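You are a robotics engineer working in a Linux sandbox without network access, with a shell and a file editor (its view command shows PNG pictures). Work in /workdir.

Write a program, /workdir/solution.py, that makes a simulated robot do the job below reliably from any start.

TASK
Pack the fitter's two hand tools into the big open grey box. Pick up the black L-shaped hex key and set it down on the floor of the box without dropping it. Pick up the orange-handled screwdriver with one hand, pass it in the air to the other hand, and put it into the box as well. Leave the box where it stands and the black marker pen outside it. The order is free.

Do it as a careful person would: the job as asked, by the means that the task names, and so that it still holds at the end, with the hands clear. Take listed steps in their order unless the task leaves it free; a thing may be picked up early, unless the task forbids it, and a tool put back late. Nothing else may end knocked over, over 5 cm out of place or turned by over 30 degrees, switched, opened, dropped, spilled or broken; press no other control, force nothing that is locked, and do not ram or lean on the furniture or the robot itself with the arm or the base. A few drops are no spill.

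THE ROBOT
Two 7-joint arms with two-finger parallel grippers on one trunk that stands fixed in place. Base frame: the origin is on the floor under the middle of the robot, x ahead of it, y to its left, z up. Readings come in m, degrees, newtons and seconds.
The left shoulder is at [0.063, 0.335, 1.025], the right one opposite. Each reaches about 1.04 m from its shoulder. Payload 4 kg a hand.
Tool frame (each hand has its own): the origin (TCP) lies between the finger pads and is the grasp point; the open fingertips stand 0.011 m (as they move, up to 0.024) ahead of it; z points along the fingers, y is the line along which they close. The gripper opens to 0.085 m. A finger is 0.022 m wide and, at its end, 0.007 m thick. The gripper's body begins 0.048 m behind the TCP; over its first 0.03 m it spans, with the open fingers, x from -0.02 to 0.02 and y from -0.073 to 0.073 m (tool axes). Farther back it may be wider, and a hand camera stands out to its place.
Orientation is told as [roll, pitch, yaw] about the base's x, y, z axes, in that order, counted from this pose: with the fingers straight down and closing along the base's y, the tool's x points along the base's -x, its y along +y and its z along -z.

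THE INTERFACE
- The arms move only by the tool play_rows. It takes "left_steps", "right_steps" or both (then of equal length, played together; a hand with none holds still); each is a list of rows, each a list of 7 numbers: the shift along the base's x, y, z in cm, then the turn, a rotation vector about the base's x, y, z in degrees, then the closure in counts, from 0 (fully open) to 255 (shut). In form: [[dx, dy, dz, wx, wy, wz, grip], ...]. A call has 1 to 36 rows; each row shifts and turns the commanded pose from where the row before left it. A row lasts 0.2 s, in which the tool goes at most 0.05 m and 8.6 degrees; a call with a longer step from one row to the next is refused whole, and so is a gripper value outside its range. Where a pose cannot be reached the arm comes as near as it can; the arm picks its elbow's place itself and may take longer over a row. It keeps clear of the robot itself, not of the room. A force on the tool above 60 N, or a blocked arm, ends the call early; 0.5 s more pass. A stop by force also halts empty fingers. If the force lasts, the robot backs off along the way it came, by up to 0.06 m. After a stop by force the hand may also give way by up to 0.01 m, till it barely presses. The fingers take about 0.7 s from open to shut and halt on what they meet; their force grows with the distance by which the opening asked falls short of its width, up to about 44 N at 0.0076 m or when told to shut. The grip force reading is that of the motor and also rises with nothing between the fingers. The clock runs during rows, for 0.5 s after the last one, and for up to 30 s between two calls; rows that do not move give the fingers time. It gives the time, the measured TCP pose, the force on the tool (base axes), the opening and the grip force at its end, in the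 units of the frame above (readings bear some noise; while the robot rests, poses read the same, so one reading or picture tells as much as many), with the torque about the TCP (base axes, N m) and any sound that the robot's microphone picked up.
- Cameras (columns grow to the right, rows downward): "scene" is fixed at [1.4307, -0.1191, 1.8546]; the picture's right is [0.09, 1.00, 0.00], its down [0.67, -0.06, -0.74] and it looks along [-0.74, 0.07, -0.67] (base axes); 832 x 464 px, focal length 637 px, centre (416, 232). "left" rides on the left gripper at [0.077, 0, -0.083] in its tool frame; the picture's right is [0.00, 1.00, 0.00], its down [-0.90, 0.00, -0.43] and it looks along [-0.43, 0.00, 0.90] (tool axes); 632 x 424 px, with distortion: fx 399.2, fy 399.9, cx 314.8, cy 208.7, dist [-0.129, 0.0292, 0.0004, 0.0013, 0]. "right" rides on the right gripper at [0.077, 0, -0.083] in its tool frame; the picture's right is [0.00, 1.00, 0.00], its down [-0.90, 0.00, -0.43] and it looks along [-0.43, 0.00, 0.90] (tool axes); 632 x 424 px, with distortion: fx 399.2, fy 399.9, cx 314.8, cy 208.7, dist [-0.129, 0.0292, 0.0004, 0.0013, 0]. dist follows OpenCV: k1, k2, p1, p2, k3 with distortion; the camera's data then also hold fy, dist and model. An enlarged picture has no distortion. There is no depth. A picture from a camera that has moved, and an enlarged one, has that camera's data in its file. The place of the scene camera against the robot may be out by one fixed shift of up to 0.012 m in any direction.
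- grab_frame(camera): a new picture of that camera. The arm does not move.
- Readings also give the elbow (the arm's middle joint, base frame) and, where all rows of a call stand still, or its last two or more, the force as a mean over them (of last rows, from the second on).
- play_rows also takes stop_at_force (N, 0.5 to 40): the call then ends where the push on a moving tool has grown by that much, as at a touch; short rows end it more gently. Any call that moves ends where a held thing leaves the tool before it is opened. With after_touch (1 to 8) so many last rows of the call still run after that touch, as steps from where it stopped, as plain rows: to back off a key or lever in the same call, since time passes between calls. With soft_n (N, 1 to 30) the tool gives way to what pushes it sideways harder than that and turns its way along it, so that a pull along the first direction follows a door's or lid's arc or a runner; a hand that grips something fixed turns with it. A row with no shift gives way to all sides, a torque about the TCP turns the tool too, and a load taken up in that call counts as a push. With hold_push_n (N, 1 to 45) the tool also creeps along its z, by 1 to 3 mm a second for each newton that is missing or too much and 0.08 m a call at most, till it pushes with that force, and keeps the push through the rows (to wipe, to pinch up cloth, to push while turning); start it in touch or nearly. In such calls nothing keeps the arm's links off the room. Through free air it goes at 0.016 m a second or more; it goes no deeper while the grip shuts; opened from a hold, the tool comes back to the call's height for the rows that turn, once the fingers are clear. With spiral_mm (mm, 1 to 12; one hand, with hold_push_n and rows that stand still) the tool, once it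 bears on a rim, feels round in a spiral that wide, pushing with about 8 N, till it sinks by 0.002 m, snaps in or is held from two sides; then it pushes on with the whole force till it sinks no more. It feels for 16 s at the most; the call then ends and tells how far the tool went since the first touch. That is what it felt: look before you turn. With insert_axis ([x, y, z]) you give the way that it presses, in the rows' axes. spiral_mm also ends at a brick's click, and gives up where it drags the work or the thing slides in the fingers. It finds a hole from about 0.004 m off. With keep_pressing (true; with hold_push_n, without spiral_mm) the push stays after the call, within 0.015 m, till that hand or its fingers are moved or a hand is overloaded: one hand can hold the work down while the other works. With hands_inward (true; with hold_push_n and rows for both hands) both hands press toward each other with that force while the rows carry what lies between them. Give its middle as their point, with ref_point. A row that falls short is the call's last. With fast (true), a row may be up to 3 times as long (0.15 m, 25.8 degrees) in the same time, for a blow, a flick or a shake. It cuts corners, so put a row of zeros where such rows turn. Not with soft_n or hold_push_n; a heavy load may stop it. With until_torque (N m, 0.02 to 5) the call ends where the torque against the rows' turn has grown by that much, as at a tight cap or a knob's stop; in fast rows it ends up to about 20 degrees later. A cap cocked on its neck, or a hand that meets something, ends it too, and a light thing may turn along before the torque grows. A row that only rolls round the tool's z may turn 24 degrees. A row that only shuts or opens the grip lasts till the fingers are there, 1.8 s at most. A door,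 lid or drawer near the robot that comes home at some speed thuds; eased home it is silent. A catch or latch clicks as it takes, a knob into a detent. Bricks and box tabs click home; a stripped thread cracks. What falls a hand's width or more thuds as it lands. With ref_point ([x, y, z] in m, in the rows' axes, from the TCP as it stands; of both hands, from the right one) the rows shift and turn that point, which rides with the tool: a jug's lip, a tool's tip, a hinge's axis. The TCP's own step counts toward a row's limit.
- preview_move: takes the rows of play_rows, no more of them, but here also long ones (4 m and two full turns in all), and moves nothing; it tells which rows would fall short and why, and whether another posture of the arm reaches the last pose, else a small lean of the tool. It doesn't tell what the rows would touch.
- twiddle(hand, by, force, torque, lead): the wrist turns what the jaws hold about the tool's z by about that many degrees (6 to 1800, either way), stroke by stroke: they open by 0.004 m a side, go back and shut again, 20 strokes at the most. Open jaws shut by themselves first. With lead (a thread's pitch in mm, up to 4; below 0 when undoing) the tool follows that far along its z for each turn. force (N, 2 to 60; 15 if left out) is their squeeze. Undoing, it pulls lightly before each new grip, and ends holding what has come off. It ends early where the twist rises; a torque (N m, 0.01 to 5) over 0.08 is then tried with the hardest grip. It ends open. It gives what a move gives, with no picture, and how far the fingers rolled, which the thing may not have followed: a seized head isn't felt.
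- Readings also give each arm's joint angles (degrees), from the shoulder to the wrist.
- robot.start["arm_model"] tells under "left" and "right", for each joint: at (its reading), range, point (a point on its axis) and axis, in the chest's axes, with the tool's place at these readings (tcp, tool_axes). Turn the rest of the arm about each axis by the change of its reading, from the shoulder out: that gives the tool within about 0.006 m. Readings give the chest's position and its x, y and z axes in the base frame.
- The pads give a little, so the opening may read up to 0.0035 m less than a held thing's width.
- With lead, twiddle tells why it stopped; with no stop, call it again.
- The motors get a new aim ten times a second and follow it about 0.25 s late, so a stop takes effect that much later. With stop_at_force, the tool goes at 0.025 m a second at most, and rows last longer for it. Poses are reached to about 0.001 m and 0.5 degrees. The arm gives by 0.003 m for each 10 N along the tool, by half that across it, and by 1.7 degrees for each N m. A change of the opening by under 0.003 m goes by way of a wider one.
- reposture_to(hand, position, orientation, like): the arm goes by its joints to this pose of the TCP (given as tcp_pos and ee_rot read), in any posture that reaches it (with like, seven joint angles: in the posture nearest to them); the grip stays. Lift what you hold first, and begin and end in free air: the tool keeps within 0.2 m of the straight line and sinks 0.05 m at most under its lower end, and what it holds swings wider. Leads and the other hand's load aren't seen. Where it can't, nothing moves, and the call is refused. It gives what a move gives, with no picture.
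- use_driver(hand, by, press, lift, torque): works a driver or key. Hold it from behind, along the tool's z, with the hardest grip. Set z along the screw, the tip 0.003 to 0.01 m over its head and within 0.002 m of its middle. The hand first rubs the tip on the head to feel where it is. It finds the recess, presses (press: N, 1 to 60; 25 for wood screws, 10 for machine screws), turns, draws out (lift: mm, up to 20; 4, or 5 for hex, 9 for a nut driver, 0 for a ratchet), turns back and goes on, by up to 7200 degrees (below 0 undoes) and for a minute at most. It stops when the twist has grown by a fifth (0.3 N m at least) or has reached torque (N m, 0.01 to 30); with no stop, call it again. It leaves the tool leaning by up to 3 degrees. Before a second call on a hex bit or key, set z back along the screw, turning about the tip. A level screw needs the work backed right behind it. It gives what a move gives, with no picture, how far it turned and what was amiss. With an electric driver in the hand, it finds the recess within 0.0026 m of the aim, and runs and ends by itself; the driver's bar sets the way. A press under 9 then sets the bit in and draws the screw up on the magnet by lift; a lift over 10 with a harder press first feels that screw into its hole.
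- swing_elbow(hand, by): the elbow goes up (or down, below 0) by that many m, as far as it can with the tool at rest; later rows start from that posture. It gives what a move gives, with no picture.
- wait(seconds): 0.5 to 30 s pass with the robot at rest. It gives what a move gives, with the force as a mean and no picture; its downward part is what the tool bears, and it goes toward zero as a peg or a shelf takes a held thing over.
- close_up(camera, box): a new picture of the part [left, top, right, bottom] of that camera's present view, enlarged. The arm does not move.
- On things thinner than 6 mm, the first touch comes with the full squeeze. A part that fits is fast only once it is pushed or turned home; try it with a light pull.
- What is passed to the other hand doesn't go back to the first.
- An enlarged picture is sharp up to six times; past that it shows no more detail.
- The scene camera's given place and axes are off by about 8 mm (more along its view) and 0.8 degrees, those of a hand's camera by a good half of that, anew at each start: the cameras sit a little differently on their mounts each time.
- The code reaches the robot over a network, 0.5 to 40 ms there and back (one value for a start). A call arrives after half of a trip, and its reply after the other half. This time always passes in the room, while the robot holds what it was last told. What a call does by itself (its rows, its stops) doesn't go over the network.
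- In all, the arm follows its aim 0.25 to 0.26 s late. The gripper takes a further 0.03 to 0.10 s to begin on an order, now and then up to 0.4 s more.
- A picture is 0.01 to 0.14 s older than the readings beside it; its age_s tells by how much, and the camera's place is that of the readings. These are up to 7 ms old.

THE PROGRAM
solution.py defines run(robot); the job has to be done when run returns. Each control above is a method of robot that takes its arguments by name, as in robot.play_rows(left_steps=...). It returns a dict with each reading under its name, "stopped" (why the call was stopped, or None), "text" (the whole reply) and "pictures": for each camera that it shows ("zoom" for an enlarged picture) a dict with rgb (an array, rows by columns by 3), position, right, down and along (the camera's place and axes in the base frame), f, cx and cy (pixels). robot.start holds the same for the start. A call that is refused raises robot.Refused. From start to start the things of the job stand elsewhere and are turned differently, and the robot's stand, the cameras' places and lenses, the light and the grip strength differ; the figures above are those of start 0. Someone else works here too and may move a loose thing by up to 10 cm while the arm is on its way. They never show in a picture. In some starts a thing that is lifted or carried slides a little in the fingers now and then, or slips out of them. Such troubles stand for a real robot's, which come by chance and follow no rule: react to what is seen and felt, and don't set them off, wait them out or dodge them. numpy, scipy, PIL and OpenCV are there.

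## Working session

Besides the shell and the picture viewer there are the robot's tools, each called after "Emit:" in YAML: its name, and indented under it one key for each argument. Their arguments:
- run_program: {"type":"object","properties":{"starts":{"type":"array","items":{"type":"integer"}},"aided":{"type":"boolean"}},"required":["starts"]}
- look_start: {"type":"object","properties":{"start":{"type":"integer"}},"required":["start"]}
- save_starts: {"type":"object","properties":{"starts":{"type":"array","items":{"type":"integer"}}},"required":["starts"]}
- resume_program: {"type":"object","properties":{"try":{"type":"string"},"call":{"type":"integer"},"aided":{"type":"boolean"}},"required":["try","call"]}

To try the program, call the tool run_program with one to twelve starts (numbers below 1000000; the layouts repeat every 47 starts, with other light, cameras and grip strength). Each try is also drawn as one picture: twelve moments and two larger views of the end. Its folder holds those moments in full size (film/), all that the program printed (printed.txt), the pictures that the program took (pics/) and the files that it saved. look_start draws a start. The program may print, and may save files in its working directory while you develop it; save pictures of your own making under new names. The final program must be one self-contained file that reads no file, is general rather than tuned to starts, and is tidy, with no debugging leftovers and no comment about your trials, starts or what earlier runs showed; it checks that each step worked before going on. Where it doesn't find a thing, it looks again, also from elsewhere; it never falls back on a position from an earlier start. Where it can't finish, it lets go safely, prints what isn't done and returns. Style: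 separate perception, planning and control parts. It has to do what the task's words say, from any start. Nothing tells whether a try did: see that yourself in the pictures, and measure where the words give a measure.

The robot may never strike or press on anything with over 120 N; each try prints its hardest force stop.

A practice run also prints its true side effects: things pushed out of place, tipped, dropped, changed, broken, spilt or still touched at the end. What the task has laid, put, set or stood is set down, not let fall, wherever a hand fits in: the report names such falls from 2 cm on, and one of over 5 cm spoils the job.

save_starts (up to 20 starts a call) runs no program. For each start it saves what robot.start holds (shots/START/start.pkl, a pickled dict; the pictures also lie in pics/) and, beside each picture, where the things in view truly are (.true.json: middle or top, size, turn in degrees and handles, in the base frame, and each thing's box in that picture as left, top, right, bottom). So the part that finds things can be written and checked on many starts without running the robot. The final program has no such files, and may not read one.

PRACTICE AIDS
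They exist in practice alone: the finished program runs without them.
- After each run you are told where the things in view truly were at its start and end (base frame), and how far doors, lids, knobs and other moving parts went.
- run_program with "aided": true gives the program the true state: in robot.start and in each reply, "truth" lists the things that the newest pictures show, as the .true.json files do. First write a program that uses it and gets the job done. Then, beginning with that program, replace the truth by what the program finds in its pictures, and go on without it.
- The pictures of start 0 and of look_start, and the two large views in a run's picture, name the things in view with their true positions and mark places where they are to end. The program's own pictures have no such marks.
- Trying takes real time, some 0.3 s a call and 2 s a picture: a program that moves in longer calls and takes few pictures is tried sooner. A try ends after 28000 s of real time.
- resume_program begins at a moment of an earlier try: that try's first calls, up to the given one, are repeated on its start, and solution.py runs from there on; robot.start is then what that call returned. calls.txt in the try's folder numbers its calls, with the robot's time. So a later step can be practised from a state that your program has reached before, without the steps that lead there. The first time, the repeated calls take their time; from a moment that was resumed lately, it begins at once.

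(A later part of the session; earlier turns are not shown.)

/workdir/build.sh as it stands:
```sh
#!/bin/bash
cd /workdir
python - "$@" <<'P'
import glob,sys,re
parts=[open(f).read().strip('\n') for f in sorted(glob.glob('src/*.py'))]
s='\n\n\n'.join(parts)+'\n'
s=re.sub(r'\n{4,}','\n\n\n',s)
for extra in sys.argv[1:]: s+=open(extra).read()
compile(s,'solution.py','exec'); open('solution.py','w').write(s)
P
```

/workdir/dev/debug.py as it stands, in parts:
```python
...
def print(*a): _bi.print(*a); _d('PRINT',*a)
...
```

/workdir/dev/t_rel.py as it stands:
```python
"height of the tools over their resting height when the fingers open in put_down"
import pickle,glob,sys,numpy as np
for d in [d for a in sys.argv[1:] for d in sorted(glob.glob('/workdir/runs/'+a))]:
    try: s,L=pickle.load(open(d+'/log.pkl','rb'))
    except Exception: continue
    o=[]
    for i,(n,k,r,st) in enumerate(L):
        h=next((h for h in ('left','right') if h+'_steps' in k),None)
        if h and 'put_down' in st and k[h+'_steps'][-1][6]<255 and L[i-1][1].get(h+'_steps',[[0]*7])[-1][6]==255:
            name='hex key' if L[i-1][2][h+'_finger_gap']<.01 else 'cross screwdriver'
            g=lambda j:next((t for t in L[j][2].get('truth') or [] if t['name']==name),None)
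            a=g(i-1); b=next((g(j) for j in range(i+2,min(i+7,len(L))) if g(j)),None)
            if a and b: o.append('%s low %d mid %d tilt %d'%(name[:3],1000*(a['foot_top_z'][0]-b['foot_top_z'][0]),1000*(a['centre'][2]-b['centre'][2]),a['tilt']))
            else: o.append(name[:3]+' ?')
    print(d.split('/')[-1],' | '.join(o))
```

Emit:
run_program:
  starts: [157,161,162,163,164,165,166,167]
  aided: true

```text
start 157: the program ran to its end; ended at 247 s after 96 calls; force stops 0; side effects: none; picture: runs/033_start157/film.png
truly, at the start (base frame, m): hex key middle [0.696, -0.261, 0.802], turned 68.0 degrees; grey tote middle [0.766, 0.085, 0.89], turned 90.0 degrees; cross screwdriver middle [0.498, -0.308, 0.815], turned -83.0 degrees
truly, at the end (base frame, m): hex key middle [0.776, 0.063, 0.806], turned 45.0 degrees; grey tote middle [0.766, 0.085, 0.89], turned 90.0 degrees; cross screwdriver middle [0.73, 0.076, 0.816], turned -107.0 degrees
truly, parts that move: red tester probe slides from 0 (shut) to 13 (open) mm: 0 at the start, 0 to 0 on the way, 0 at the end; amber charger hood turns from 0 (shut) to 80 (open) degrees: -0 at the start, -0 to -0 on the way, -0 at the end; red charger probe slides from 0 (shut) to 13 (open) mm: 0 at the start, 0 to 0 on the way, 0 at the end; tester contact pin slides from 0 (shut) to 4 (open) mm: -0 at the start, -0 to -0 on the way, -0 at the end; orange charge button slides from 0 (shut) to 3 (open) mm: -0 at the start, -0 to -0 on the way, -0 at the end; black charge dial turns from 0 (shut) to 90 (open) degrees: 0 at the start, 0 to 0 on the way, 0 at the end; charger contact pin slides from 0 (shut) to 4 (open) mm: -0 at the start, -0 to -0 on the way, -0 at the end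; green test button slides from 0 (shut) to 3 (open) mm: -0 at the start, -0 to -0 on the way, -0 at the end
The hex key is packed.
The screwdriver is packed.

start 161: the program ran to its end; ended at 219 s after 80 calls; force stops 0; side effects: none; picture: runs/033_start161/film.png
truly, at the start (base frame, m): hex key middle [0.534, -0.01, 0.802], turned -149.0 degrees; grey tote middle [0.648, 0.251, 0.89], turned -175.0 degrees; cross screwdriver middle [0.616, -0.219, 0.815], turned 55.0 degrees
truly, at the end (base frame, m): hex key middle [0.633, 0.258, 0.806], turned 30.0 degrees; grey tote middle [0.648, 0.251, 0.89], turned -175.0 degrees; cross screwdriver middle [0.562, 0.277, 0.816], turned -138.0 degrees; tester contact pin middle [0.722, -0.362, 0.854], slid to -0.0 (shut 0.0, open 0.004); new cell middle [0.719, -0.683, 0.838], turned -111.0 degrees
truly, parts that move: red tester probe slides from 0 (shut) to 13 (open) mm: 0 at the start, 0 to 0 on the way, 0 at the end; amber charger hood turns from 0 (shut) to 80 (open) degrees: -0 at the start, -0 to -0 on the way, -0 at the end; red charger probe slides from 0 (shut) to 13 (open) mm: 0 at the start, 0 to 0 on the way, 0 at the end; orange charge button slides from 0 (shut) to 3 (open) mm: -0 at the start, -0 to -0 on the way, -0 at the end; black charge dial turns from 0 (shut) to 90 (open) degrees: 0 at the start, 0 to 0 on the way, 0 at the end; tester contact pin slides from 0 (shut) to 4 (open) mm: -0 at the start, -0 to -0 on the way, -0 at the end; green test button slides from 0 (shut) to 3 (open) mm: -0 at the start, -0 to -0 on the way, -0 at the end; charger contact pin slides from 0 (shut) to 4 (open) mm: -0 at the start, -0 to -0 on the way, -0 at the end
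The hex key is packed.
The screwdriver is packed.

start 162: the program ran to its end; ended at 262 s after 105 calls; force stops 0; side effects: none; picture: runs/033_start162/film.png
truly, at the start (base frame, m): hex key middle [0.644, -0.273, 0.802], turned 111.0 degrees; grey tote middle [0.614, 0.209, 0.89], turned 22.0 degrees; cross screwdriver middle [0.525, -0.22, 0.815], turned -93.0 degrees
truly, at the end (base frame, m): hex key middle [0.625, 0.221, 0.806], turned -90.0 degrees; grey tote middle [0.614, 0.209, 0.89], turned 22.0 degrees; cross screwdriver middle [0.565, 0.181, 0.817], turned -40.0 degrees; red tester probe middle [0.722, -0.47, 0.856], slid to 0.0 (shut 0.0, open 0.013); tester contact pin middle [0.722, -0.362, 0.854], slid to -0.0 (shut 0.0, open 0.004)
truly, parts that move: red tester probe slides from 0 (shut) to 13 (open) mm: 0 at the start, 0 to 0 on the way, 0 at the end; amber charger hood turns from 0 (shut) to 80 (open) degrees: -0 at the start, -0 to -0 on the way, -0 at the end; red charger probe slides from 0 (shut) to 13 (open) mm: 0 at the start, 0 to 0 on the way, 0 at the end; orange charge button slides from 0 (shut) to 3 (open) mm: -0 at the start, -0 to -0 on the way, -0 at the end; green test button slides from 0 (shut) to 3 (open) mm: -0 at the start, -0 to -0 on the way, -0 at the end; black charge dial turns from 0 (shut) to 90 (open) degrees: 0 at the start, 0 to 0 on the way, 0 at the end; tester contact pin slides from 0 (shut) to 4 (open) mm: -0 at the start, -0 to -0 on the way, -0 at the end; charger contact pin slides from 0 (shut) to 4 (open) mm: -0 at the start, -0 to -0 on the way, -0 at the end
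Setback: the hex key slipped out of the right hand.
Setback: the hex key isn't between the fingers.
The hex key is packed.
The screwdriver is packed.

start 163: the program ran to its end; ended at 209 s after 87 calls; force stops 0; side effects: none; picture: runs/033_start163/film.png
truly, at the start (base frame, m): hex key middle [0.671, -0.232, 0.802], turned -8.0 degrees; grey tote middle [0.718, 0.175, 0.89], turned 80.0 degrees; cross screwdriver middle [0.539, -0.176, 0.815], turned 86.0 degrees
truly, at the end (base frame, m): hex key middle [0.696, 0.149, 0.806], turned 29.0 degrees; grey tote middle [0.718, 0.175, 0.89], turned 80.0 degrees; cross screwdriver middle [0.739, 0.237, 0.816], turned 26.0 degrees
truly, parts that move: red tester probe slides from 0 (shut) to 13 (open) mm: 0 at the start, 0 to 0 on the way, 0 at the end; amber charger hood turns from 0 (shut) to 80 (open) degrees: -0 at the start, -0 to -0 on the way, -0 at the end; red charger probe slides from 0 (shut) to 13 (open) mm: 0 at the start, 0 to 0 on the way, 0 at the end; orange charge button slides from 0 (shut) to 3 (open) mm: -0 at the start, -0 to -0 on the way, -0 at the end; black charge dial turns from 0 (shut) to 90 (open) degrees: 0 at the start, 0 to 0 on the way, 0 at the end; tester contact pin slides from 0 (shut) to 4 (open) mm: -0 at the start, -0 to -0 on the way, -0 at the end; green test button slides from 0 (shut) to 3 (open) mm: -0 at the start, -0 to -0 on the way, -0 at the end; charger contact pin slides from 0 (shut) to 4 (open) mm: -0 at the start, -0 to -0 on the way, -0 at the end
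Setback: the hex key isn't between the fingers.
The hex key is packed.
The screwdriver is packed.

start 164: the program ran to its end; ended at 209 s after 78 calls; force stops 0; side effects: none; picture: runs/033_start164/film.png
truly, at the start (base frame, m): hex key middle [0.468, 0.047, 0.802], turned -147.0 degrees; grey tote middle [0.778, 0.167, 0.89], turned -175.0 degrees; cross screwdriver middle [0.47, -0.179, 0.815], turned -113.0 degrees
truly, at the end (base frame, m): hex key middle [0.745, 0.179, 0.806], turned -15.0 degrees; grey tote middle [0.778, 0.167, 0.89], turned -175.0 degrees; cross screwdriver middle [0.744, 0.102, 0.817], turned -10.0 degrees; red tester probe middle [0.722, -0.57, 0.856], slid to 0.0 (shut 0.0, open 0.013); orange charge button middle [0.72, -0.348, 0.845], slid to -0.0 (shut 0.0, open 0.003)
truly, parts that move: red tester probe slides from 0 (shut) to 13 (open) mm: 0 at the start, 0 to 0 on the way, 0 at the end; orange charge button slides from 0 (shut) to 3 (open) mm: -0 at the start, -0 to -0 on the way, -0 at the end; amber charger hood turns from 0 (shut) to 80 (open) degrees: -0 at the start, -0 to -0 on the way, -0 at the end; red charger probe slides from 0 (shut) to 13 (open) mm: 0 at the start, 0 to 0 on the way, 0 at the end; black charge dial turns from 0 (shut) to 90 (open) degrees: 0 at the start, 0 to 0 on the way, 0 at the end; green test button slides from 0 (shut) to 3 (open) mm: -0 at the start, -0 to -0 on the way, -0 at the end; tester contact pin slides from 0 (shut) to 4 (open) mm: -0 at the start, -0 to -0 on the way, -0 at the end; charger contact pin slides from 0 (shut) to 4 (open) mm: -0 at the start, -0 to -0 on the way, -0 at the end
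The hex key is packed.
The screwdriver is packed.

start 165: the program ran to its end; ended at 230 s after 94 calls; force stops 0; side effects: none; picture: runs/033_start165/film.png
truly, at the start (base frame, m): hex key middle [0.571, -0.299, 0.802], turned -81.0 degrees; grey tote middle [0.692, 0.15, 0.89], turned 0.0 degrees; cross screwdriver middle [0.653, -0.04, 0.815], turned -177.0 degrees
truly, at the end (base frame, m): hex key middle [0.63, 0.123, 0.806], turned -135.0 degrees; grey tote middle [0.692, 0.15, 0.89], turned 0.0 degrees; cross screwdriver middle [0.741, 0.152, 0.817], turned 48.0 degrees
truly, parts that move: amber charger hood turns from 0 (shut) to 80 (open) degrees: -0 at the start, -0 to -0 on the way, -0 at the end; red charger probe slides from 0 (shut) to 13 (open) mm: 0 at the start, 0 to 0 on the way, 0 at the end; orange charge button slides from 0 (shut) to 3 (open) mm: -0 at the start, -0 to -0 on the way, -0 at the end; black charge dial turns from 0 (shut) to 90 (open) degrees: 0 at the start, 0 to 0 on the way, 0 at the end; tester contact pin slides from 0 (shut) to 4 (open) mm: -0 at the start, -0 to -0 on the way, -0 at the end; red tester probe slides from 0 (shut) to 13 (open) mm: 0 at the start, 0 to 0 on the way, 0 at the end; green test button slides from 0 (shut) to 3 (open) mm: -0 at the start, -0 to -0 on the way, -0 at the end; charger contact pin slides from 0 (shut) to 4 (open) mm: -0 at the start, -0 to -0 on the way, -0 at the end
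The hex key is packed.
The screwdriver is packed.

start 166: the program ran to its end; ended at 199 s after 75 calls; force stops 0; side effects: none; picture: runs/033_start166/film.png
truly, at the start (base frame, m): hex key middle [0.696, -0.402, 0.802], turned 153.0 degrees; grey tote middle [0.811, 0.154, 0.89], turned -163.0 degrees; cross screwdriver middle [0.639, -0.245, 0.815], turned -109.0 degrees
truly, at the end (base frame, m): hex key middle [0.782, 0.111, 0.806], turned -135.0 degrees; grey tote middle [0.811, 0.154, 0.89], turned -163.0 degrees; cross screwdriver middle [0.806, 0.206, 0.816], turned 27.0 degrees
truly, parts that move: amber charger hood turns from 0 (shut) to 80 (open) degrees: -0 at the start, -0 to -0 on the way, -0 at the end; red tester probe slides from 0 (shut) to 13 (open) mm: 0 at the start, 0 to 0 on the way, 0 at the end; red charger probe slides from 0 (shut) to 13 (open) mm: 0 at the start, 0 to 0 on the way, 0 at the end; black charge dial turns from 0 (shut) to 90 (open) degrees: 0 at the start, 0 to 0 on the way, 0 at the end; tester contact pin slides from 0 (shut) to 4 (open) mm: -0 at the start, -0 to -0 on the way, -0 at the end; orange charge button slides from 0 (shut) to 3 (open) mm: -0 at the start, -0 to -0 on the way, -0 at the end; green test button slides from 0 (shut) to 3 (open) mm: -0 at the start, -0 to -0 on the way, -0 at the end; charger contact pin slides from 0 (shut) to 4 (open) mm: -0 at the start, -0 to -0 on the way, -0 at the end
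The hex key is packed.
The screwdriver is packed.

start 167: the program ran to its end; ended at 205 s after 78 calls; force stops 0; side effects: none; picture: runs/033_start167/film.png
truly, at the start (base frame, m): hex key middle [0.583, -0.055, 0.802], turned 76.0 degrees; grey tote middle [0.755, 0.18, 0.89], turned 173.0 degrees; cross screwdriver middle [0.643, -0.248, 0.815], turned 130.0 degrees
truly, at the end (base frame, m): hex key middle [0.695, 0.188, 0.806], turned -135.0 degrees; grey tote middle [0.755, 0.18, 0.89], turned 173.0 degrees; cross screwdriver middle [0.814, 0.189, 0.816], turned 27.0 degrees
truly, parts that move: amber charger hood turns from 0 (shut) to 80 (open) degrees: -0 at the start, -0 to -0 on the way, -0 at the end; orange charge button slides from 0 (shut) to 3 (open) mm: -0 at the start, -0 to -0 on the way, -0 at the end; red charger probe slides from 0 (shut) to 13 (open) mm: 0 at the start, 0 to 0 on the way, 0 at the end; black charge dial turns from 0 (shut) to 90 (open) degrees: 0 at the start, 0 to 0 on the way, 0 at the end; tester contact pin slides from 0 (shut) to 4 (open) mm: -0 at the start, -0 to -0 on the way, -0 at the end; red tester probe slides from 0 (shut) to 13 (open) mm: 0 at the start, 0 to 0 on the way, 0 at the end; green test button slides from 0 (shut) to 3 (open) mm: -0 at the start, -0 to -0 on the way, -0 at the end; charger contact pin slides from 0 (shut) to 4 (open) mm: -0 at the start, -0 to -0 on the way, -0 at the end
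The hex key is packed.
The screwdriver is packed.
```

```bash
cd /workdir; python dev/sum.py '033_*'; python dev/t_rel.py '033*'
```

```text
033_start157: slide K; search K; [r1.55/l24/0.068]; pick K; still 0.84/1.1; box 0.92 0.7; put r c0.23 l24; [r0.00/l0/-0.016]; pick S; still 0.91/1.8; held 0.90/5.9/1.5; box 0.97 0.1; put l c0.98 l10; box 0.97 0.2
033_start161: [l0.00/l0/0.036]; pick K; still 0.84/0.4; put l c0.00 l0; [r0.20/l0/-0.069]; pick S; still 0.91/0.3; held 0.92/5.3/-1.2; put l c0.77 l0
033_start162: [r1.73/l12/0.027]; pick K; still 0.74/0.5; !!#28 tstopped in row 4 (right hand): the held thing left the tool; the commanded pose is now the measured one; !hex key slipped out of the right hand.; search K; [r2.31/l24/0.021]; pick K; still 0.15/3.5; !hex key isn't between the fingers.; [l0.20/l12/0.036]; pick K; still 0.63/0.7; box 0.72 0.2; put l c0.04 l12; [r0.01/l0/-0.016]; pick S; still 0.91/1.8; held 0.89/3.9/-0.6; box 0.70 0.3; put l c0.99 l0; box 0.73 0.2
033_start163: [r0.77/l24/0.036]; pick K; still 0.23/4.1; !hex key isn't between the fingers.; [r1.00/l24/0.036]; pick K; still 0.77/1.0; box 0.85 0.2; put r c0.22 l24; [r0.00/l0/-0.016]; pick S; still 0.86/0.8; held 0.77/4.4/-1.3; box 0.96 0.1; put l c0.60 l0; box 0.95 0.1
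033_start164: [l0.22/l12/0.036]; pick K; still 0.74/0.9; box 0.88 1.0; put l c0.08 l12; [r0.00/l0/-0.016]; pick S; still 0.90/0.6; held 0.81/4.8/-0.8; box 0.88 0.8; put l c1.39 l10; box 0.82 0.4
033_start165: [r0.34/l12/0.036]; pick K; still 0.69/0.9; box 0.97 0.1; put r c0.21 l12; slide S; search S; [r0.17/l8/-0.016]; pick S; still 0.84/0.4; held 0.78/2.5/-0.5; box 0.87 0.4; put l c0.50 l10; box 0.86 0.5
033_start166: [r1.60/l24/0.036]; pick K; still 0.65/0.9; box 0.92 0.1; put r c1.08 l24; [r0.00/l0/-0.016]; pick S; still 0.90/0.8; held 0.81/1.7/-0.6; box 0.91 0.5; put l c0.85 l12; box 0.93 0.7
033_start167: [l0.19/l0/0.036]; pick K; still 0.65/0.2; box 0.69 0.1; put l c0.19 l0; [r0.00/l0/-0.016]; pick S; still 0.89/0.8; held 0.79/1.9/-0.2; box 0.70 0.3; put l c0.46 l12; box 0.74 0.2
033_start157 hex low 0 mid 0 tilt 0 | cro low 11 mid 5 tilt 101
033_start161 hex low 0 mid 1 tilt 0 | cro low 13 mid 5 tilt 91
033_start162 hex low 0 mid 1 tilt 3 | cro low 12 mid 3 tilt 89
033_start163 hex low 0 mid 1 tilt 1 | cro low 14 mid 5 tilt 90
033_start164 hex low 0 mid 0 tilt 0 | cro low 10 mid 4 tilt 99
033_start165 hex low 0 mid 2 tilt 4 | cro low 14 mid 6 tilt 92
033_start166 hex low 0 mid 1 tilt 0 | cro low 13 mid 6 tilt 91
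033_start167 hex low 0 mid 1 tilt 1 | cro low 13 mid 5 tilt 92
```

```bash
cd /workdir && sed -n '/best_pick hex/,/put_down/p' runs/033_start162/dbg.txt | cut -c1-230 | head -62; python - <<'E'
import pickle
s,L=pickle.load(open('/workdir/runs/033_start162/log.pkl','rb'))
for i in range(22,29):
    n,k,r,st=L[i]; print(i+1,n,r['right_grip_force'],r['right_finger_gap'],[(t['centre'],t['yaw'],t['tilt'],t['foot_top_z']) for t in r['truth'] or [] if 'hex' in t['name']])
E
```

```text
 > best_pick hex key
 < best_pick A(right c1.73 [ 0.619  -0.2374  0.8262] lean 12 q[ 7 30  0 90 -4 48 16]) (0, 0.027, 0) 2.0s 
 > pick hex key
   #19 t60.0 play r n9 f p[ 0.5996 -0.2464  0.9231] gap 0.0853 F[0.2, -0.4, 0.8] q[ 21  31  21  91 -19  49  28] 
   #20 grab_frame {'camera': 'right'}
   SEEN hex key [0.98] S([ 0.6417 -0.2267  0.8025] yaw -68.9 z-1 sc 0.55) err mm [-0.6 -0.9  0.5] true yaw 111.0 tilt 0
   #21 t62.2 play r n1 f p[ 0.5997 -0.2465  0.9235] gap 0.0197 F[0.2, 0.2, 0.5] q[ 21  31  21  91 -19  49  28] 
   #22 t63.3 play r n3 f p[ 0.5981 -0.2425  0.9237] gap 0.0197 F[0.9, 0.7, -0.4] q[ 21  31  21  91 -18  49  28] 
   #23 t67.5 play r n7 f5 p[ 0.6157 -0.238   0.8351] gap 0.0197 F[-0.6, 0.6, 0.5] q[ 19  40  18  93 -23  39  32] 
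   #24 t69.9 play r n13 f3 p[ 0.6166 -0.237   0.8259] gap 0.0197 F[0.0, 0.6, 1.5] q[ 19  41  17  93 -24  38  32] stopped in row 10 (right hand): TOUCH;
   #25 t71.5 play r n5 f p[ 0.6166 -0.237   0.8259] gap 0.0197 F[-0.6, 0.5, 3.8] q[ 19  41  17  93 -24  38  32] 
   #26 grab_frame {'camera': 'right'}
   STILL S([ 0.6418 -0.2262  0.8025] yaw -69.1 z-1 sc 0.74) apart 0.5 err mm [-0.7 -0.5  0.5] true yaw 111.0 tilt 0
   #27 t72.7 play r n1 f p[ 0.6167 -0.2367  0.826 ] gap 0.0056 F[-1.3, 0.5, 3.9] q[ 18  41  17  93 -24  38  32] 
   #28 t74.6 play r n4 f p[ 0.6159 -0.2368  0.8326] gap 0.0001 F[0.0, -0.4, -0.1] q[ 19  40  17  93 -23  38  32] stopped in row 4 (right hand): the held thing left the tool; the commanded pose is now the measured one
   #29 t75.7 play r n1 f p[ 0.6159 -0.2368  0.8327] gap 0.0202 F[0.8, -0.9, -0.7] q[ 19  40  17  93 -23  38  32] 
 RSS 245 MB cpu 27 s
 PRINT Setback: the hex key slipped out of the right hand.
 > search hex key
   #30 t79.2 play r n12 f p[ 0.6157 -0.2594  1.1139] gap 0.0202 F[-0.4, 0.8, 0.3] q[32 17 32 82 -9 59  0] 
   #31 t80.5 play r n1 f p[ 0.6157 -0.2594  1.1138] gap 0.0853 F[0.2, -0.3, -0.8] q[32 17 32 82 -9 59  0] 
   #32 grab_frame {'camera': 'right'}
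   SEEN hex key [1.0] S([ 0.6417 -0.2292  0.8025] yaw -71.0 z-1 sc 0.57) err mm [ 0.6 -2.5  0.5] true yaw 109.0 tilt 0
   SEEN hex key [1.0] S([ 0.6417 -0.2292  0.8025] yaw -71.0 z-1 sc 0.57) err mm [ 0.6 -2.5  0.5] true yaw 109.0 tilt 0
 RSS 266 MB cpu 29 s
 > best_pick hex key
 < best_pick A(right c2.31 [ 0.6198 -0.2367  0.8268] lean 24 q[   5   24    0  108  -13   25 -156]) (0, 0.021, 0) 0.5s 
 > pick hex key
   #33 t88.3 play r n26 f p[ 0.5814 -0.2506  0.9162] gap 0.0853 F[0.5, 0.7, 0.0] q[  42   31   53  110  -57   40 -117] 
   #34 t89.9 swin r n0 f p[ 0.5817 -0.2515  0.9165] gap 0.0853 F[-0.5, -0.9, 0.5] q[  26   25   28  109  -40   30 -132] 
   #35 grab_frame {'camera': 'right'}
   SEEN hex key [1.0] S([ 0.6378 -0.2276  0.8025] yaw -70.7 z-1 sc 0.57) err mm [-3.1 -0.9  0.5] true yaw 109.0 tilt 0
   #36 t92.0 play r n1 f p[ 0.5814 -0.251   0.9162] gap 0.0202 F[0.5, 0.8, 0.2] q[  26   25   28  109  -40   31 -132] 
   #37 t93.1 play r n3 f p[ 0.577  -0.2492  0.9189] gap 0.0202 F[0.1, 0.0, 0.1] q[  27   25   30  109  -38   31 -133] 
   #38 t97.3 play r n7 f5 p[ 0.6138 -0.2351  0.8344] gap 0.0202 F[-1.2, 0.1, -0.1] q[  20   36   19  107  -50   21 -123] 
   #39 t99.8 play r n12 f3 p[ 0.6144 -0.2353  0.8263] gap 0.0202 F[-0.3, 0.3, 0.0] q[  19   37   17  107  -51   20 -122] stopped in row 9 (right hand): TOUCH; 
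   #40 t101.3 play r n5 f p[ 0.6148 -0.2352  0.8263] gap 0.0202 F[0.5, 0.1, 2.9] q[  19   37   17  107  -51   20 -122] 
   #41 grab_frame {'camera': 'right'}
   STILL S([ 0.6353 -0.2279  0.8025] yaw -71.3 z-1 sc 0.15) apart 3.5 err mm [ 49.9 -65.2   0.5] true yaw 108.0 tilt 0
   #42 t103.5 play r n8 f p[ 0.5771 -0.2484  0.9169] gap 0.0202 F[-0.2, -0.4, -1.0] q[  27   25   29  110  -40   30 -131] 
   #43 t104.8 play r n1 f p[ 0.5771 -0.2483  0.9169] gap 0.0853 F[0.3, -0.3, -0.5] q[  27   25   29  110  -39   30 -131] 
   #44 grab_frame {'camera': 'right'}
   SEEN hex key [0.97] S([ 0.5826 -0.1638  0.8025] yaw -72.9 z-1 sc 0.38) err mm [-3.1 -1.1  0.5] true yaw 107.0 tilt 0
 RSS 266 MB cpu 31 s
 PRINT Setback: the hex key isn't between the fingers.
 > best_pick hex key
 < best_pick A(left c0.20 [ 0.5932 -0.1983  0.8262] lean 12 q[41 59  0 33 -6 78 32]) (0.036, 0, 0) 0.4s 
 > pick hex key
   #45 t109.7 play r n14 f p[ 0.4184 -0.5     1.1208] gap 0.0853 F[-0.5, 0.1, 1.0] q[   6   13   41   81   -8   90 -116] 
   #46 t116.1 play l n28 f p[ 0.5872 -0.1781  0.9234] gap 0.0853 F[-1.2, -0.6, 2.1] q[41 60 -2 32 -5 78 32] 
   #47 grab_frame {'camera': 'left'}
   cal left 4 [ 0.0054 -0.0022 -0.0062 -0.0002  0.0027 -0.001 ]
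   SEEN hex key [0.93] S([ 0.5871 -0.1632  0.8025] yaw -73.5 z-1 sc 0.50) err mm [ 0.9 -0.4  0.5] true yaw 107.0 tilt 0
   #48 t118.6 play l n1 f p[ 0.5873 -0.1779  0.9234] gap 0.0201 F[0.1, -0.1, -0.2] q[41 60 -2 32 -5 78 32] 
   #49 t119.8 play l n3 f p[ 0.5912 -0.1775  0.9246] gap 0.0201 F[0.4, 0.2, 0.5] q[40 60 -2 31 -5 78 33] 
   #50 t124.1 play l n7 f5 p[ 0.5959 -0.1958  0.8344] gap 0.0201 F[-0.3, -0.1, 0.0] q[41 67 -2 34 -5 70 33] 
   #51 t127.1 play l n13 f3 p[ 0.5983 -0.1984  0.8258] gap 0.0201 F[0.1, -0.1, 0.6] q[41 68 -2 33 -5 69 33] stopped in row 12 (left hand): TOUCH; 
   #52 t128.6 play l n5 f p[ 0.5974 -0.1983  0.8258] gap 0.0201 F[0.4, 0.0, 2.9] q[41 68 -2 32 -5 70 33] 
   #53 grab_frame {'camera': 'left'}
   STILL S([ 0.5868 -0.1628  0.8025] yaw -73.7 z-1 sc 0.63) apart 0.7 err mm [ 0.4 -0.   0.5] true yaw 107.0 tilt 0
   #54 t129.8 play l n1 f p[ 0.598  -0.1978  0.8259] gap 0.006 F[1.2, 0.2, 2.7] q[41 68 -2 32 -5 70 33] 
   #55 t131.2 play l n4 f p[ 0.5974 -0.1984  0.8327] gap 0.006 F[0.1, 1.3, 0.5] q[41 68 -2 31 -5 71 33] 
23 play_rows 0.1 0.0197 [([0.644, -0.273, 0.802], 111.0, 0, [0.8, 0.805])]
24 play_rows 0.0 0.0197 [([0.644, -0.273, 0.802], 111.0, 0, [0.8, 0.805])]
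25 play_rows 0.1 0.0197 [([0.644, -0.273, 0.802], 111.0, 0, [0.8, 0.805])]
26 grab_frame 0.1 0.0197 [([0.644, -0.273, 0.802], 111.0, 0, [0.8, 0.805])]
27 play_rows 27.8 0.0056 [([0.644, -0.274, 0.803], 111.0, 0, [0.8, 0.805])]
28 play_rows 22.7 0.0001 [([0.641, -0.274, 0.802], 109.0, 0, [0.8, 0.805])]
29 play_rows 0.1 0.0202 [([0.641, -0.274, 0.802], 109.0, 0, [0.8, 0.805])]
```

```bash
cd /workdir && rm -rf dev/src_033 && cp -r src dev/src_033 && ./build.sh && wc -l solution.py && grep -n "open(\|pickle\|truth\|dbg" solution.py; md5sum solution.py
```

```text
2052 solution.py
c87c67fffcff86e5154f586eee8a1807  solution.py
```

Emit:
run_program:
  starts: [29,30,31,32,33,34]

```text
start 29: the program ran to its end; ended at 212 s after 78 calls; force stops 0; side effects: none; picture: runs/034_start29/film.png
truly, at the start (base frame, m): hex key middle [0.676, -0.162, 0.802], turned -37.0 degrees; grey tote middle [0.75, 0.187, 0.89], turned 0.0 degrees; cross screwdriver middle [0.626, -0.366, 0.815], turned -67.0 degrees
truly, at the end (base frame, m): hex key middle [0.736, 0.188, 0.806], turned 30.0 degrees; grey tote middle [0.75, 0.187, 0.89], turned 0.0 degrees; cross screwdriver middle [0.737, 0.247, 0.817], turned 20.0 degrees; red tester probe middle [0.772, -0.57, 0.856], slid to 0.0 (shut 0.0, open 0.013)
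truly, parts that move: red tester probe slides from 0 (shut) to 13 (open) mm: 0 at the start, 0 to 0 on the way, 0 at the end; amber charger hood turns from 0 (shut) to 80 (open) degrees: -0 at the start, -0 to -0 on the way, -0 at the end; red charger probe slides from 0 (shut) to 13 (open) mm: 0 at the start, 0 to 0 on the way, 0 at the end; orange charge button slides from 0 (shut) to 3 (open) mm: -0 at the start, -0 to -0 on the way, -0 at the end; black charge dial turns from 0 (shut) to 90 (open) degrees: 0 at the start, 0 to 0 on the way, 0 at the end; tester contact pin slides from 0 (shut) to 4 (open) mm: -0 at the start, -0 to -0 on the way, -0 at the end; charger contact pin slides from 0 (shut) to 4 (open) mm: -0 at the start, -0 to -0 on the way, -0 at the end; green test button slides from 0 (shut) to 3 (open) mm: -0 at the start, -0 to -0 on the way, -0 at the end
The hex key is packed.
The screwdriver is packed.

start 30: the program ran to its end; ended at 204 s after 80 calls; force stops 0; side effects: none; picture: runs/034_start30/film.png
truly, at the start (base frame, m): hex key middle [0.521, -0.262, 0.802], turned 48.0 degrees; grey tote middle [0.745, 0.118, 0.89], turned 5.0 degrees; cross screwdriver middle [0.436, -0.22, 0.815], turned -90.0 degrees
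truly, at the end (base frame, m): hex key middle [0.654, 0.085, 0.806], turned 45.0 degrees; grey tote middle [0.745, 0.118, 0.89], turned 5.0 degrees; cross screwdriver middle [0.763, 0.111, 0.817], turned -56.0 degrees; red tester probe middle [0.722, -0.57, 0.856], slid to 0.0 (shut 0.0, open 0.013); orange charge button middle [0.72, -0.348, 0.845], slid to -0.0 (shut 0.0, open 0.003)
truly, parts that move: red tester probe slides from 0 (shut) to 13 (open) mm: 0 at the start, 0 to 0 on the way, 0 at the end; orange charge button slides from 0 (shut) to 3 (open) mm: -0 at the start, -0 to -0 on the way, -0 at the end; amber charger hood turns from 0 (shut) to 80 (open) degrees: -0 at the start, -0 to -0 on the way, -0 at the end; red charger probe slides from 0 (shut) to 13 (open) mm: 0 at the start, 0 to 0 on the way, 0 at the end; black charge dial turns from 0 (shut) to 90 (open) degrees: 0 at the start, 0 to 0 on the way, 0 at the end; tester contact pin slides from 0 (shut) to 4 (open) mm: -0 at the start, -0 to -0 on the way, -0 at the end; green test button slides from 0 (shut) to 3 (open) mm: -0 at the start, -0 to -0 on the way, -0 at the end; charger contact pin slides from 0 (shut) to 4 (open) mm: -0 at the start, -0 to -0 on the way, -0 at the end
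The hex key is packed.
The screwdriver is packed.

start 31: the program ran to its end; ended at 206 s after 79 calls; force stops 0; side effects: none; picture: runs/034_start31/film.png
truly, at the start (base frame, m): hex key middle [0.669, -0.081, 0.802], turned -49.0 degrees; grey tote middle [0.75, 0.165, 0.89], turned 0.0 degrees; cross screwdriver middle [0.654, -0.269, 0.815], turned -86.0 degrees
truly, at the end (base frame, m): hex key middle [0.723, 0.178, 0.806], turned -16.0 degrees; grey tote middle [0.75, 0.165, 0.89], turned 0.0 degrees; cross screwdriver middle [0.742, 0.12, 0.815], turned 4.0 degrees; red tester probe middle [0.772, -0.57, 0.856], slid to 0.0 (shut 0.0, open 0.013)
truly, parts that move: red tester probe slides from 0 (shut) to 13 (open) mm: 0 at the start, 0 to 0 on the way, 0 at the end; amber charger hood turns from 0 (shut) to 80 (open) degrees: -0 at the start, -0 to -0 on the way, -0 at the end; red charger probe slides from 0 (shut) to 13 (open) mm: 0 at the start, 0 to 0 on the way, 0 at the end; orange charge button slides from 0 (shut) to 3 (open) mm: -0 at the start, -0 to -0 on the way, -0 at the end; black charge dial turns from 0 (shut) to 90 (open) degrees: 0 at the start, 0 to 0 on the way, 0 at the end; green test button slides from 0 (shut) to 3 (open) mm: -0 at the start, -0 to -0 on the way, -0 at the end; tester contact pin slides from 0 (shut) to 4 (open) mm: -0 at the start, -0 to -0 on the way, -0 at the end; charger contact pin slides from 0 (shut) to 4 (open) mm: -0 at the start, -0 to -0 on the way, -0 at the end
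The hex key is packed.
The screwdriver is packed.

start 32: the program ran to its end; ended at 571 s after 231 calls; force stops 0; side effects: none; picture: runs/034_start32/film.png
truly, at the start (base frame, m): hex key middle [0.566, -0.289, 0.802], turned 154.0 degrees; grey tote middle [0.8, 0.188, 0.89], turned 0.0 degrees; cross screwdriver middle [0.751, -0.284, 0.815], turned 87.0 degrees
truly, at the end (base frame, m): hex key middle [0.811, 0.176, 0.806], turned 180.0 degrees; grey tote middle [0.8, 0.188, 0.89], turned 0.0 degrees; cross screwdriver middle [0.758, 0.23, 0.816], turned 25.0 degrees
truly, parts that move: orange charge button slides from 0 (shut) to 3 (open) mm: -0 at the start, -0 to -0 on the way, -0 at the end; red charger probe slides from 0 (shut) to 13 (open) mm: 0 at the start, 0 to 0 on the way, 0 at the end; amber charger hood turns from 0 (shut) to 80 (open) degrees: -0 at the start, -0 to -0 on the way, -0 at the end; black charge dial turns from 0 (shut) to 90 (open) degrees: 0 at the start, 0 to 0 on the way, 0 at the end; tester contact pin slides from 0 (shut) to 4 (open) mm: -0 at the start, -0 to -0 on the way, -0 at the end; red tester probe slides from 0 (shut) to 13 (open) mm: 0 at the start, 0 to 0 on the way, 0 at the end; charger contact pin slides from 0 (shut) to 4 (open) mm: -0 at the start, -0 to -0 on the way, -0 at the end; green test button slides from 0 (shut) to 3 (open) mm: -0 at the start, -0 to -0 on the way, -0 at the end
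Setback: no way for the fingers to get at the screwdriver.
Setback: no way for the fingers to get at the screwdriver.
Setback: no way for the fingers to get at the screwdriver.
Setback: no way for the fingers to get at the screwdriver.
Setback: no way for the fingers to get at the screwdriver.
The hex key is packed.
The screwdriver is packed.

start 33: the program ran to its end; ended at 227 s after 92 calls; force stops 0; side effects: none; picture: runs/034_start33/film.png
truly, at the start (base frame, m): hex key middle [0.642, -0.218, 0.802], turned -97.0 degrees; grey tote middle [0.755, 0.121, 0.89], turned -28.0 degrees; cross screwdriver middle [0.594, -0.382, 0.815], turned 63.0 degrees
truly, at the end (base frame, m): hex key middle [0.723, 0.133, 0.806], turned -165.0 degrees; grey tote middle [0.755, 0.121, 0.89], turned -28.0 degrees; cross screwdriver middle [0.804, 0.086, 0.816], turned 12.0 degrees
truly, parts that move: orange charge button slides from 0 (shut) to 3 (open) mm: -0 at the start, -0 to -0 on the way, -0 at the end; red charger probe slides from 0 (shut) to 13 (open) mm: 0 at the start, 0 to 0 on the way, 0 at the end; amber charger hood turns from 0 (shut) to 80 (open) degrees: -0 at the start, -0 to -0 on the way, -0 at the end; black charge dial turns from 0 (shut) to 90 (open) degrees: 0 at the start, 0 to 0 on the way, 0 at the end; tester contact pin slides from 0 (shut) to 4 (open) mm: -0 at the start, -0 to -0 on the way, -0 at the end; red tester probe slides from 0 (shut) to 13 (open) mm: 0 at the start, 0 to 0 on the way, 0 at the end; charger contact pin slides from 0 (shut) to 4 (open) mm: -0 at the start, -0 to -0 on the way, -0 at the end; green test button slides from 0 (shut) to 3 (open) mm: -0 at the start, -0 to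 -0 on the way, -0 at the end
Setback: the hex key isn't between the fingers.
The hex key is packed.
The screwdriver is packed.

start 34: the program ran to its end; ended at 220 s after 77 calls; force stops 0; side effects: none; picture: runs/034_start34/film.png
truly, at the start (base frame, m): hex key middle [0.75, -0.089, 0.802], turned -129.0 degrees; grey tote middle [0.848, 0.178, 0.89], turned 176.0 degrees; cross screwdriver middle [0.539, -0.092, 0.815], turned -105.0 degrees
truly, at the end (base frame, m): hex key middle [0.858, 0.187, 0.806], turned -105.0 degrees; grey tote middle [0.848, 0.178, 0.89], turned 176.0 degrees; cross screwdriver middle [0.824, 0.118, 0.817], turned -26.0 degrees; red tester probe middle [0.772, -0.57, 0.856], slid to 0.0 (shut 0.0, open 0.013)
truly, parts that move: red tester probe slides from 0 (shut) to 13 (open) mm: 0 at the start, 0 to 0 on the way, 0 at the end; amber charger hood turns from 0 (shut) to 80 (open) degrees: -0 at the start, -0 to -0 on the way, -0 at the end; red charger probe slides from 0 (shut) to 13 (open) mm: 0 at the start, 0 to 0 on the way, 0 at the end; orange charge button slides from 0 (shut) to 3 (open) mm: -0 at the start, -0 to -0 on the way, -0 at the end; black charge dial turns from 0 (shut) to 90 (open) degrees: 0 at the start, 0 to 0 on the way, 0 at the end; green test button slides from 0 (shut) to 3 (open) mm: -0 at the start, -0 to -0 on the way, -0 at the end; tester contact pin slides from 0 (shut) to 4 (open) mm: -0 at the start, -0 to -0 on the way, -0 at the end; charger contact pin slides from 0 (shut) to 4 (open) mm: -0 at the start, -0 to -0 on the way, -0 at the end
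The hex key is packed.
The screwdriver is packed.
```

View /workdir/runs/034_start32/film.png

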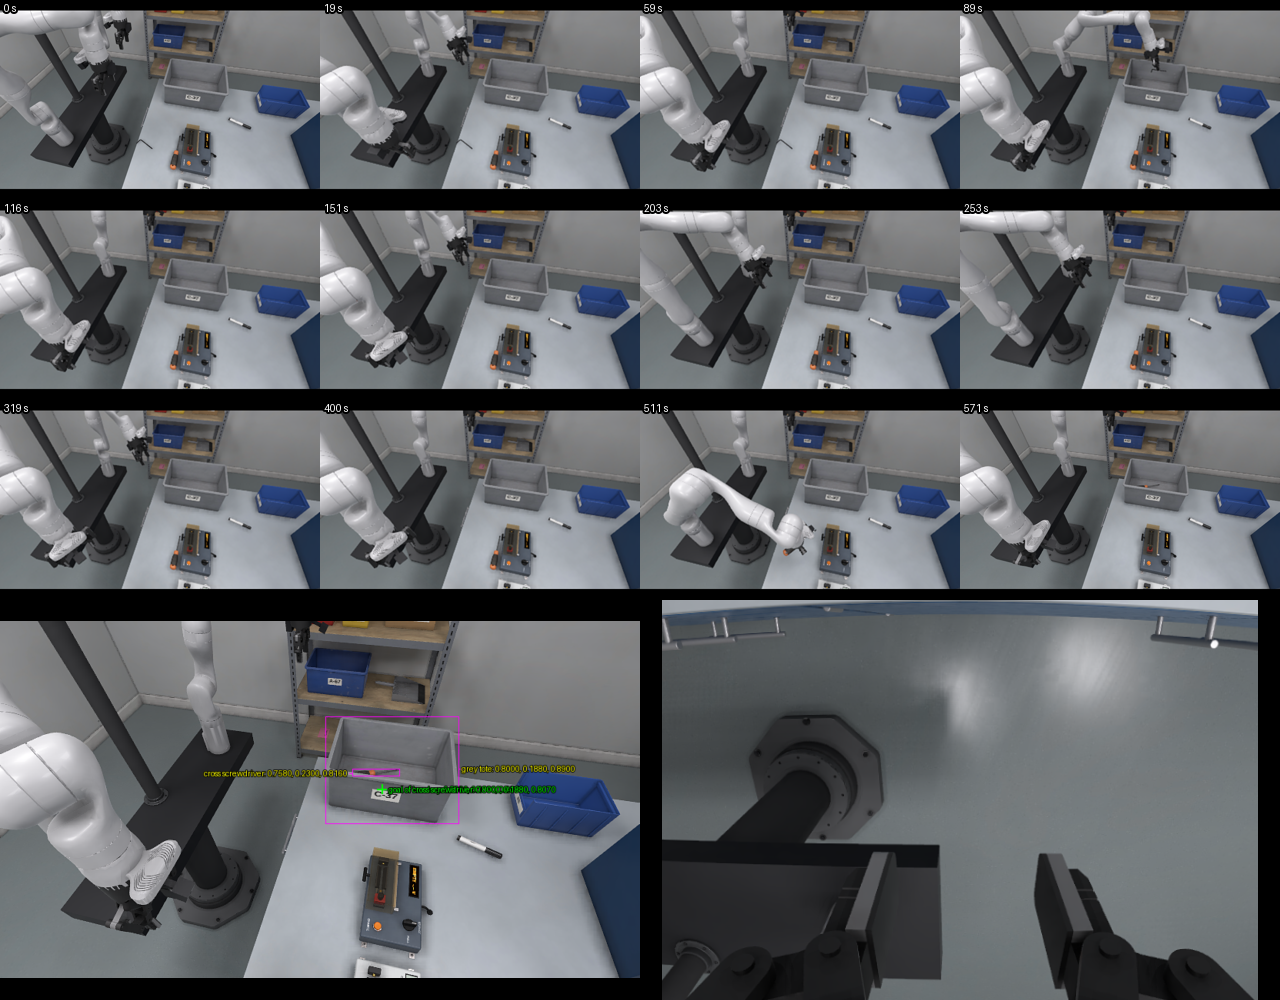

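```bash
cd /workdir && ls runs/034_start32/pics | grep png | tr '\n' ' '; ./build.sh dev/debug.py
```

```text
000_left.png 000_right.png 000_scene.png 001_scene.png 006_left.png 009_left.png 013_right.png 015_right.png 018_right.png 020_right.png 023_right.png 028_left.png 035_left.png 042_scene.png 051_left.png 056_right.png 059_right.png 062_right.png 064_right.png 068_left.png 071_left.png 074_right.png 077_right.png 079_right.png 081_right.png 084_right.png 085_scene.png 089_left.png 091_left.png 095_right.png 097_right.png 100_right.png 103_right.png 105_right.png 107_right.png 113_right.png 118_left.png 120_left.png 124_right.png 126_right.png 128_right.png 130_right.png 133_right.png 135_right.png 138_left.png 142_right.png 144_right.png 147_right.png 150_right.png 153_left.png 156_left.png 159_right.png 161_right.png 163_right.png 166_right.png 168_right.png 170_right.png 173_left.png 178_right.png 180_right.png 183_right.png 185_right.png 189_left.png 191_left.png 195_right.png 197_right.png 199_right.png 201_right.png 203_right.png 206_right.png 209_left.png 212_right.png 214_right.png 217_right.png 231_right.png 233_right.png 238_right.png 246_right.png 247_left.png 258_scene.png 265_left.png 266_scene.png 269_left.png 
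```

Emit:
run_program:
  starts: [32,79,126]
  aided: true

```text
start 32: the program ran to its end; ended at 301 s after 117 calls; force stops 0; side effects: none; picture: runs/035_start32/film.png
truly, at the start (base frame, m): hex key middle [0.566, -0.289, 0.802], turned 154.0 degrees; grey tote middle [0.8, 0.188, 0.89], turned 0.0 degrees; cross screwdriver middle [0.751, -0.284, 0.815], turned 87.0 degrees
truly, at the end (base frame, m): hex key middle [0.811, 0.177, 0.806], turned 180.0 degrees; grey tote middle [0.8, 0.188, 0.89], turned 0.0 degrees; cross screwdriver middle [0.702, 0.181, 0.816], turned -124.0 degrees
truly, parts that move: orange charge button slides from 0 (shut) to 3 (open) mm: -0 at the start, -0 to -0 on the way, -0 at the end; red charger probe slides from 0 (shut) to 13 (open) mm: 0 at the start, 0 to 0 on the way, 0 at the end; amber charger hood turns from 0 (shut) to 80 (open) degrees: -0 at the start, -0 to -0 on the way, -0 at the end; black charge dial turns from 0 (shut) to 90 (open) degrees: 0 at the start, 0 to 0 on the way, 0 at the end; tester contact pin slides from 0 (shut) to 4 (open) mm: -0 at the start, -0 to -0 on the way, -0 at the end; red tester probe slides from 0 (shut) to 13 (open) mm: 0 at the start, 0 to 0 on the way, 0 at the end; charger contact pin slides from 0 (shut) to 4 (open) mm: -0 at the start, -0 to -0 on the way, -0 at the end; green test button slides from 0 (shut) to 3 (open) mm: -0 at the start, -0 to -0 on the way, -0 at the end
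Setback: no way for the fingers to get at the screwdriver.
The hex key is packed.
The screwdriver is packed.

start 79: the program ran to its end; ended at 958 s after 402 calls; force stops 0; side effects: none; picture: runs/035_start79/film.png
truly, at the start (base frame, m): hex key middle [0.566, -0.289, 0.802], turned 154.0 degrees; grey tote middle [0.8, 0.188, 0.89], turned 0.0 degrees; cross screwdriver middle [0.751, -0.284, 0.815], turned 87.0 degrees
truly, at the end (base frame, m): hex key middle [0.811, 0.179, 0.806], turned -180.0 degrees; grey tote middle [0.8, 0.188, 0.89], turned 0.0 degrees; cross screwdriver middle [0.758, -0.285, 0.815], turned 80.0 degrees
truly, parts that move: orange charge button slides from 0 (shut) to 3 (open) mm: -0 at the start, -0 to -0 on the way, -0 at the end; red charger probe slides from 0 (shut) to 13 (open) mm: 0 at the start, 0 to 0 on the way, 0 at the end; amber charger hood turns from 0 (shut) to 80 (open) degrees: -0 at the start, -0 to -0 on the way, -0 at the end; black charge dial turns from 0 (shut) to 90 (open) degrees: 0 at the start, 0 to 0 on the way, 0 at the end; tester contact pin slides from 0 (shut) to 4 (open) mm: -0 at the start, -0 to -0 on the way, -0 at the end; red tester probe slides from 0 (shut) to 13 (open) mm: 0 at the start, 0 to 0 on the way, 0 at the end; charger contact pin slides from 0 (shut) to 4 (open) mm: -0 at the start, -0 to -0 on the way, -0 at the end; green test button slides from 0 (shut) to 3 (open) mm: -0 at the start, -0 to -0 on the way, -0 at the end
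Setback: no way for the fingers to get at the screwdriver.
Setback: no way for the fingers to get at the screwdriver.
Setback: no way for the fingers to get at the screwdriver.
Setback: no way for the fingers to get at the screwdriver.
Setback: no way for the fingers to get at the screwdriver.
Setback: no way for the fingers to get at the screwdriver.
Setback: no way for the fingers to get at the screwdriver.
Setback: no way for the fingers to get at the screwdriver.
Setback: no way for the fingers to get at the screwdriver.
Setback: no way for the fingers to get at the screwdriver.
Setback: no way for the fingers to get at the screwdriver.
Setback: no way for the fingers to get at the screwdriver.
The hex key is packed.
Not done: the screwdriver isn't packed.

start 126: the program ran to its end; ended at 917 s after 380 calls; force stops 0; side effects: none; picture: runs/035_start126/film.png
truly, at the start (base frame, m): hex key middle [0.566, -0.289, 0.802], turned 154.0 degrees; grey tote middle [0.8, 0.188, 0.89], turned 0.0 degrees; cross screwdriver middle [0.751, -0.284, 0.815], turned 87.0 degrees
truly, at the end (base frame, m): hex key middle [0.808, 0.175, 0.806], turned 180.0 degrees; grey tote middle [0.8, 0.188, 0.89], turned 0.0 degrees; cross screwdriver middle [0.758, 0.229, 0.816], turned 26.0 degrees
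truly, parts that move: red charger probe slides from 0 (shut) to 13 (open) mm: 0 at the start, 0 to 0 on the way, 0 at the end; amber charger hood turns from 0 (shut) to 80 (open) degrees: -0 at the start, -0 to -0 on the way, -0 at the end; red tester probe slides from 0 (shut) to 13 (open) mm: 0 at the start, 0 to 0 on the way, 0 at the end; black charge dial turns from 0 (shut) to 90 (open) degrees: 0 at the start, 0 to 0 on the way, 0 at the end; tester contact pin slides from 0 (shut) to 4 (open) mm: -0 at the start, -0 to -0 on the way, -0 at the end; orange charge button slides from 0 (shut) to 3 (open) mm: -0 at the start, -0 to -0 on the way, -0 at the end; charger contact pin slides from 0 (shut) to 4 (open) mm: -0 at the start, -0 to -0 on the way, -0 at the end; green test button slides from 0 (shut) to 3 (open) mm: -0 at the start, -0 to -0 on the way, -0 at the end
Setback: no way for the fingers to get at the screwdriver.
Setback: no way for the fingers to get at the screwdriver.
Setback: no way for the fingers to get at the screwdriver.
Setback: no way for the fingers to get at the screwdriver.
Setback: no way for the fingers to get at the screwdriver.
Setback: no way for the fingers to get at the screwdriver.
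Setback: no way for the fingers to get at the screwdriver.
Setback: no way for the fingers to get at the screwdriver.
The hex key is packed.
The screwdriver is packed.
```

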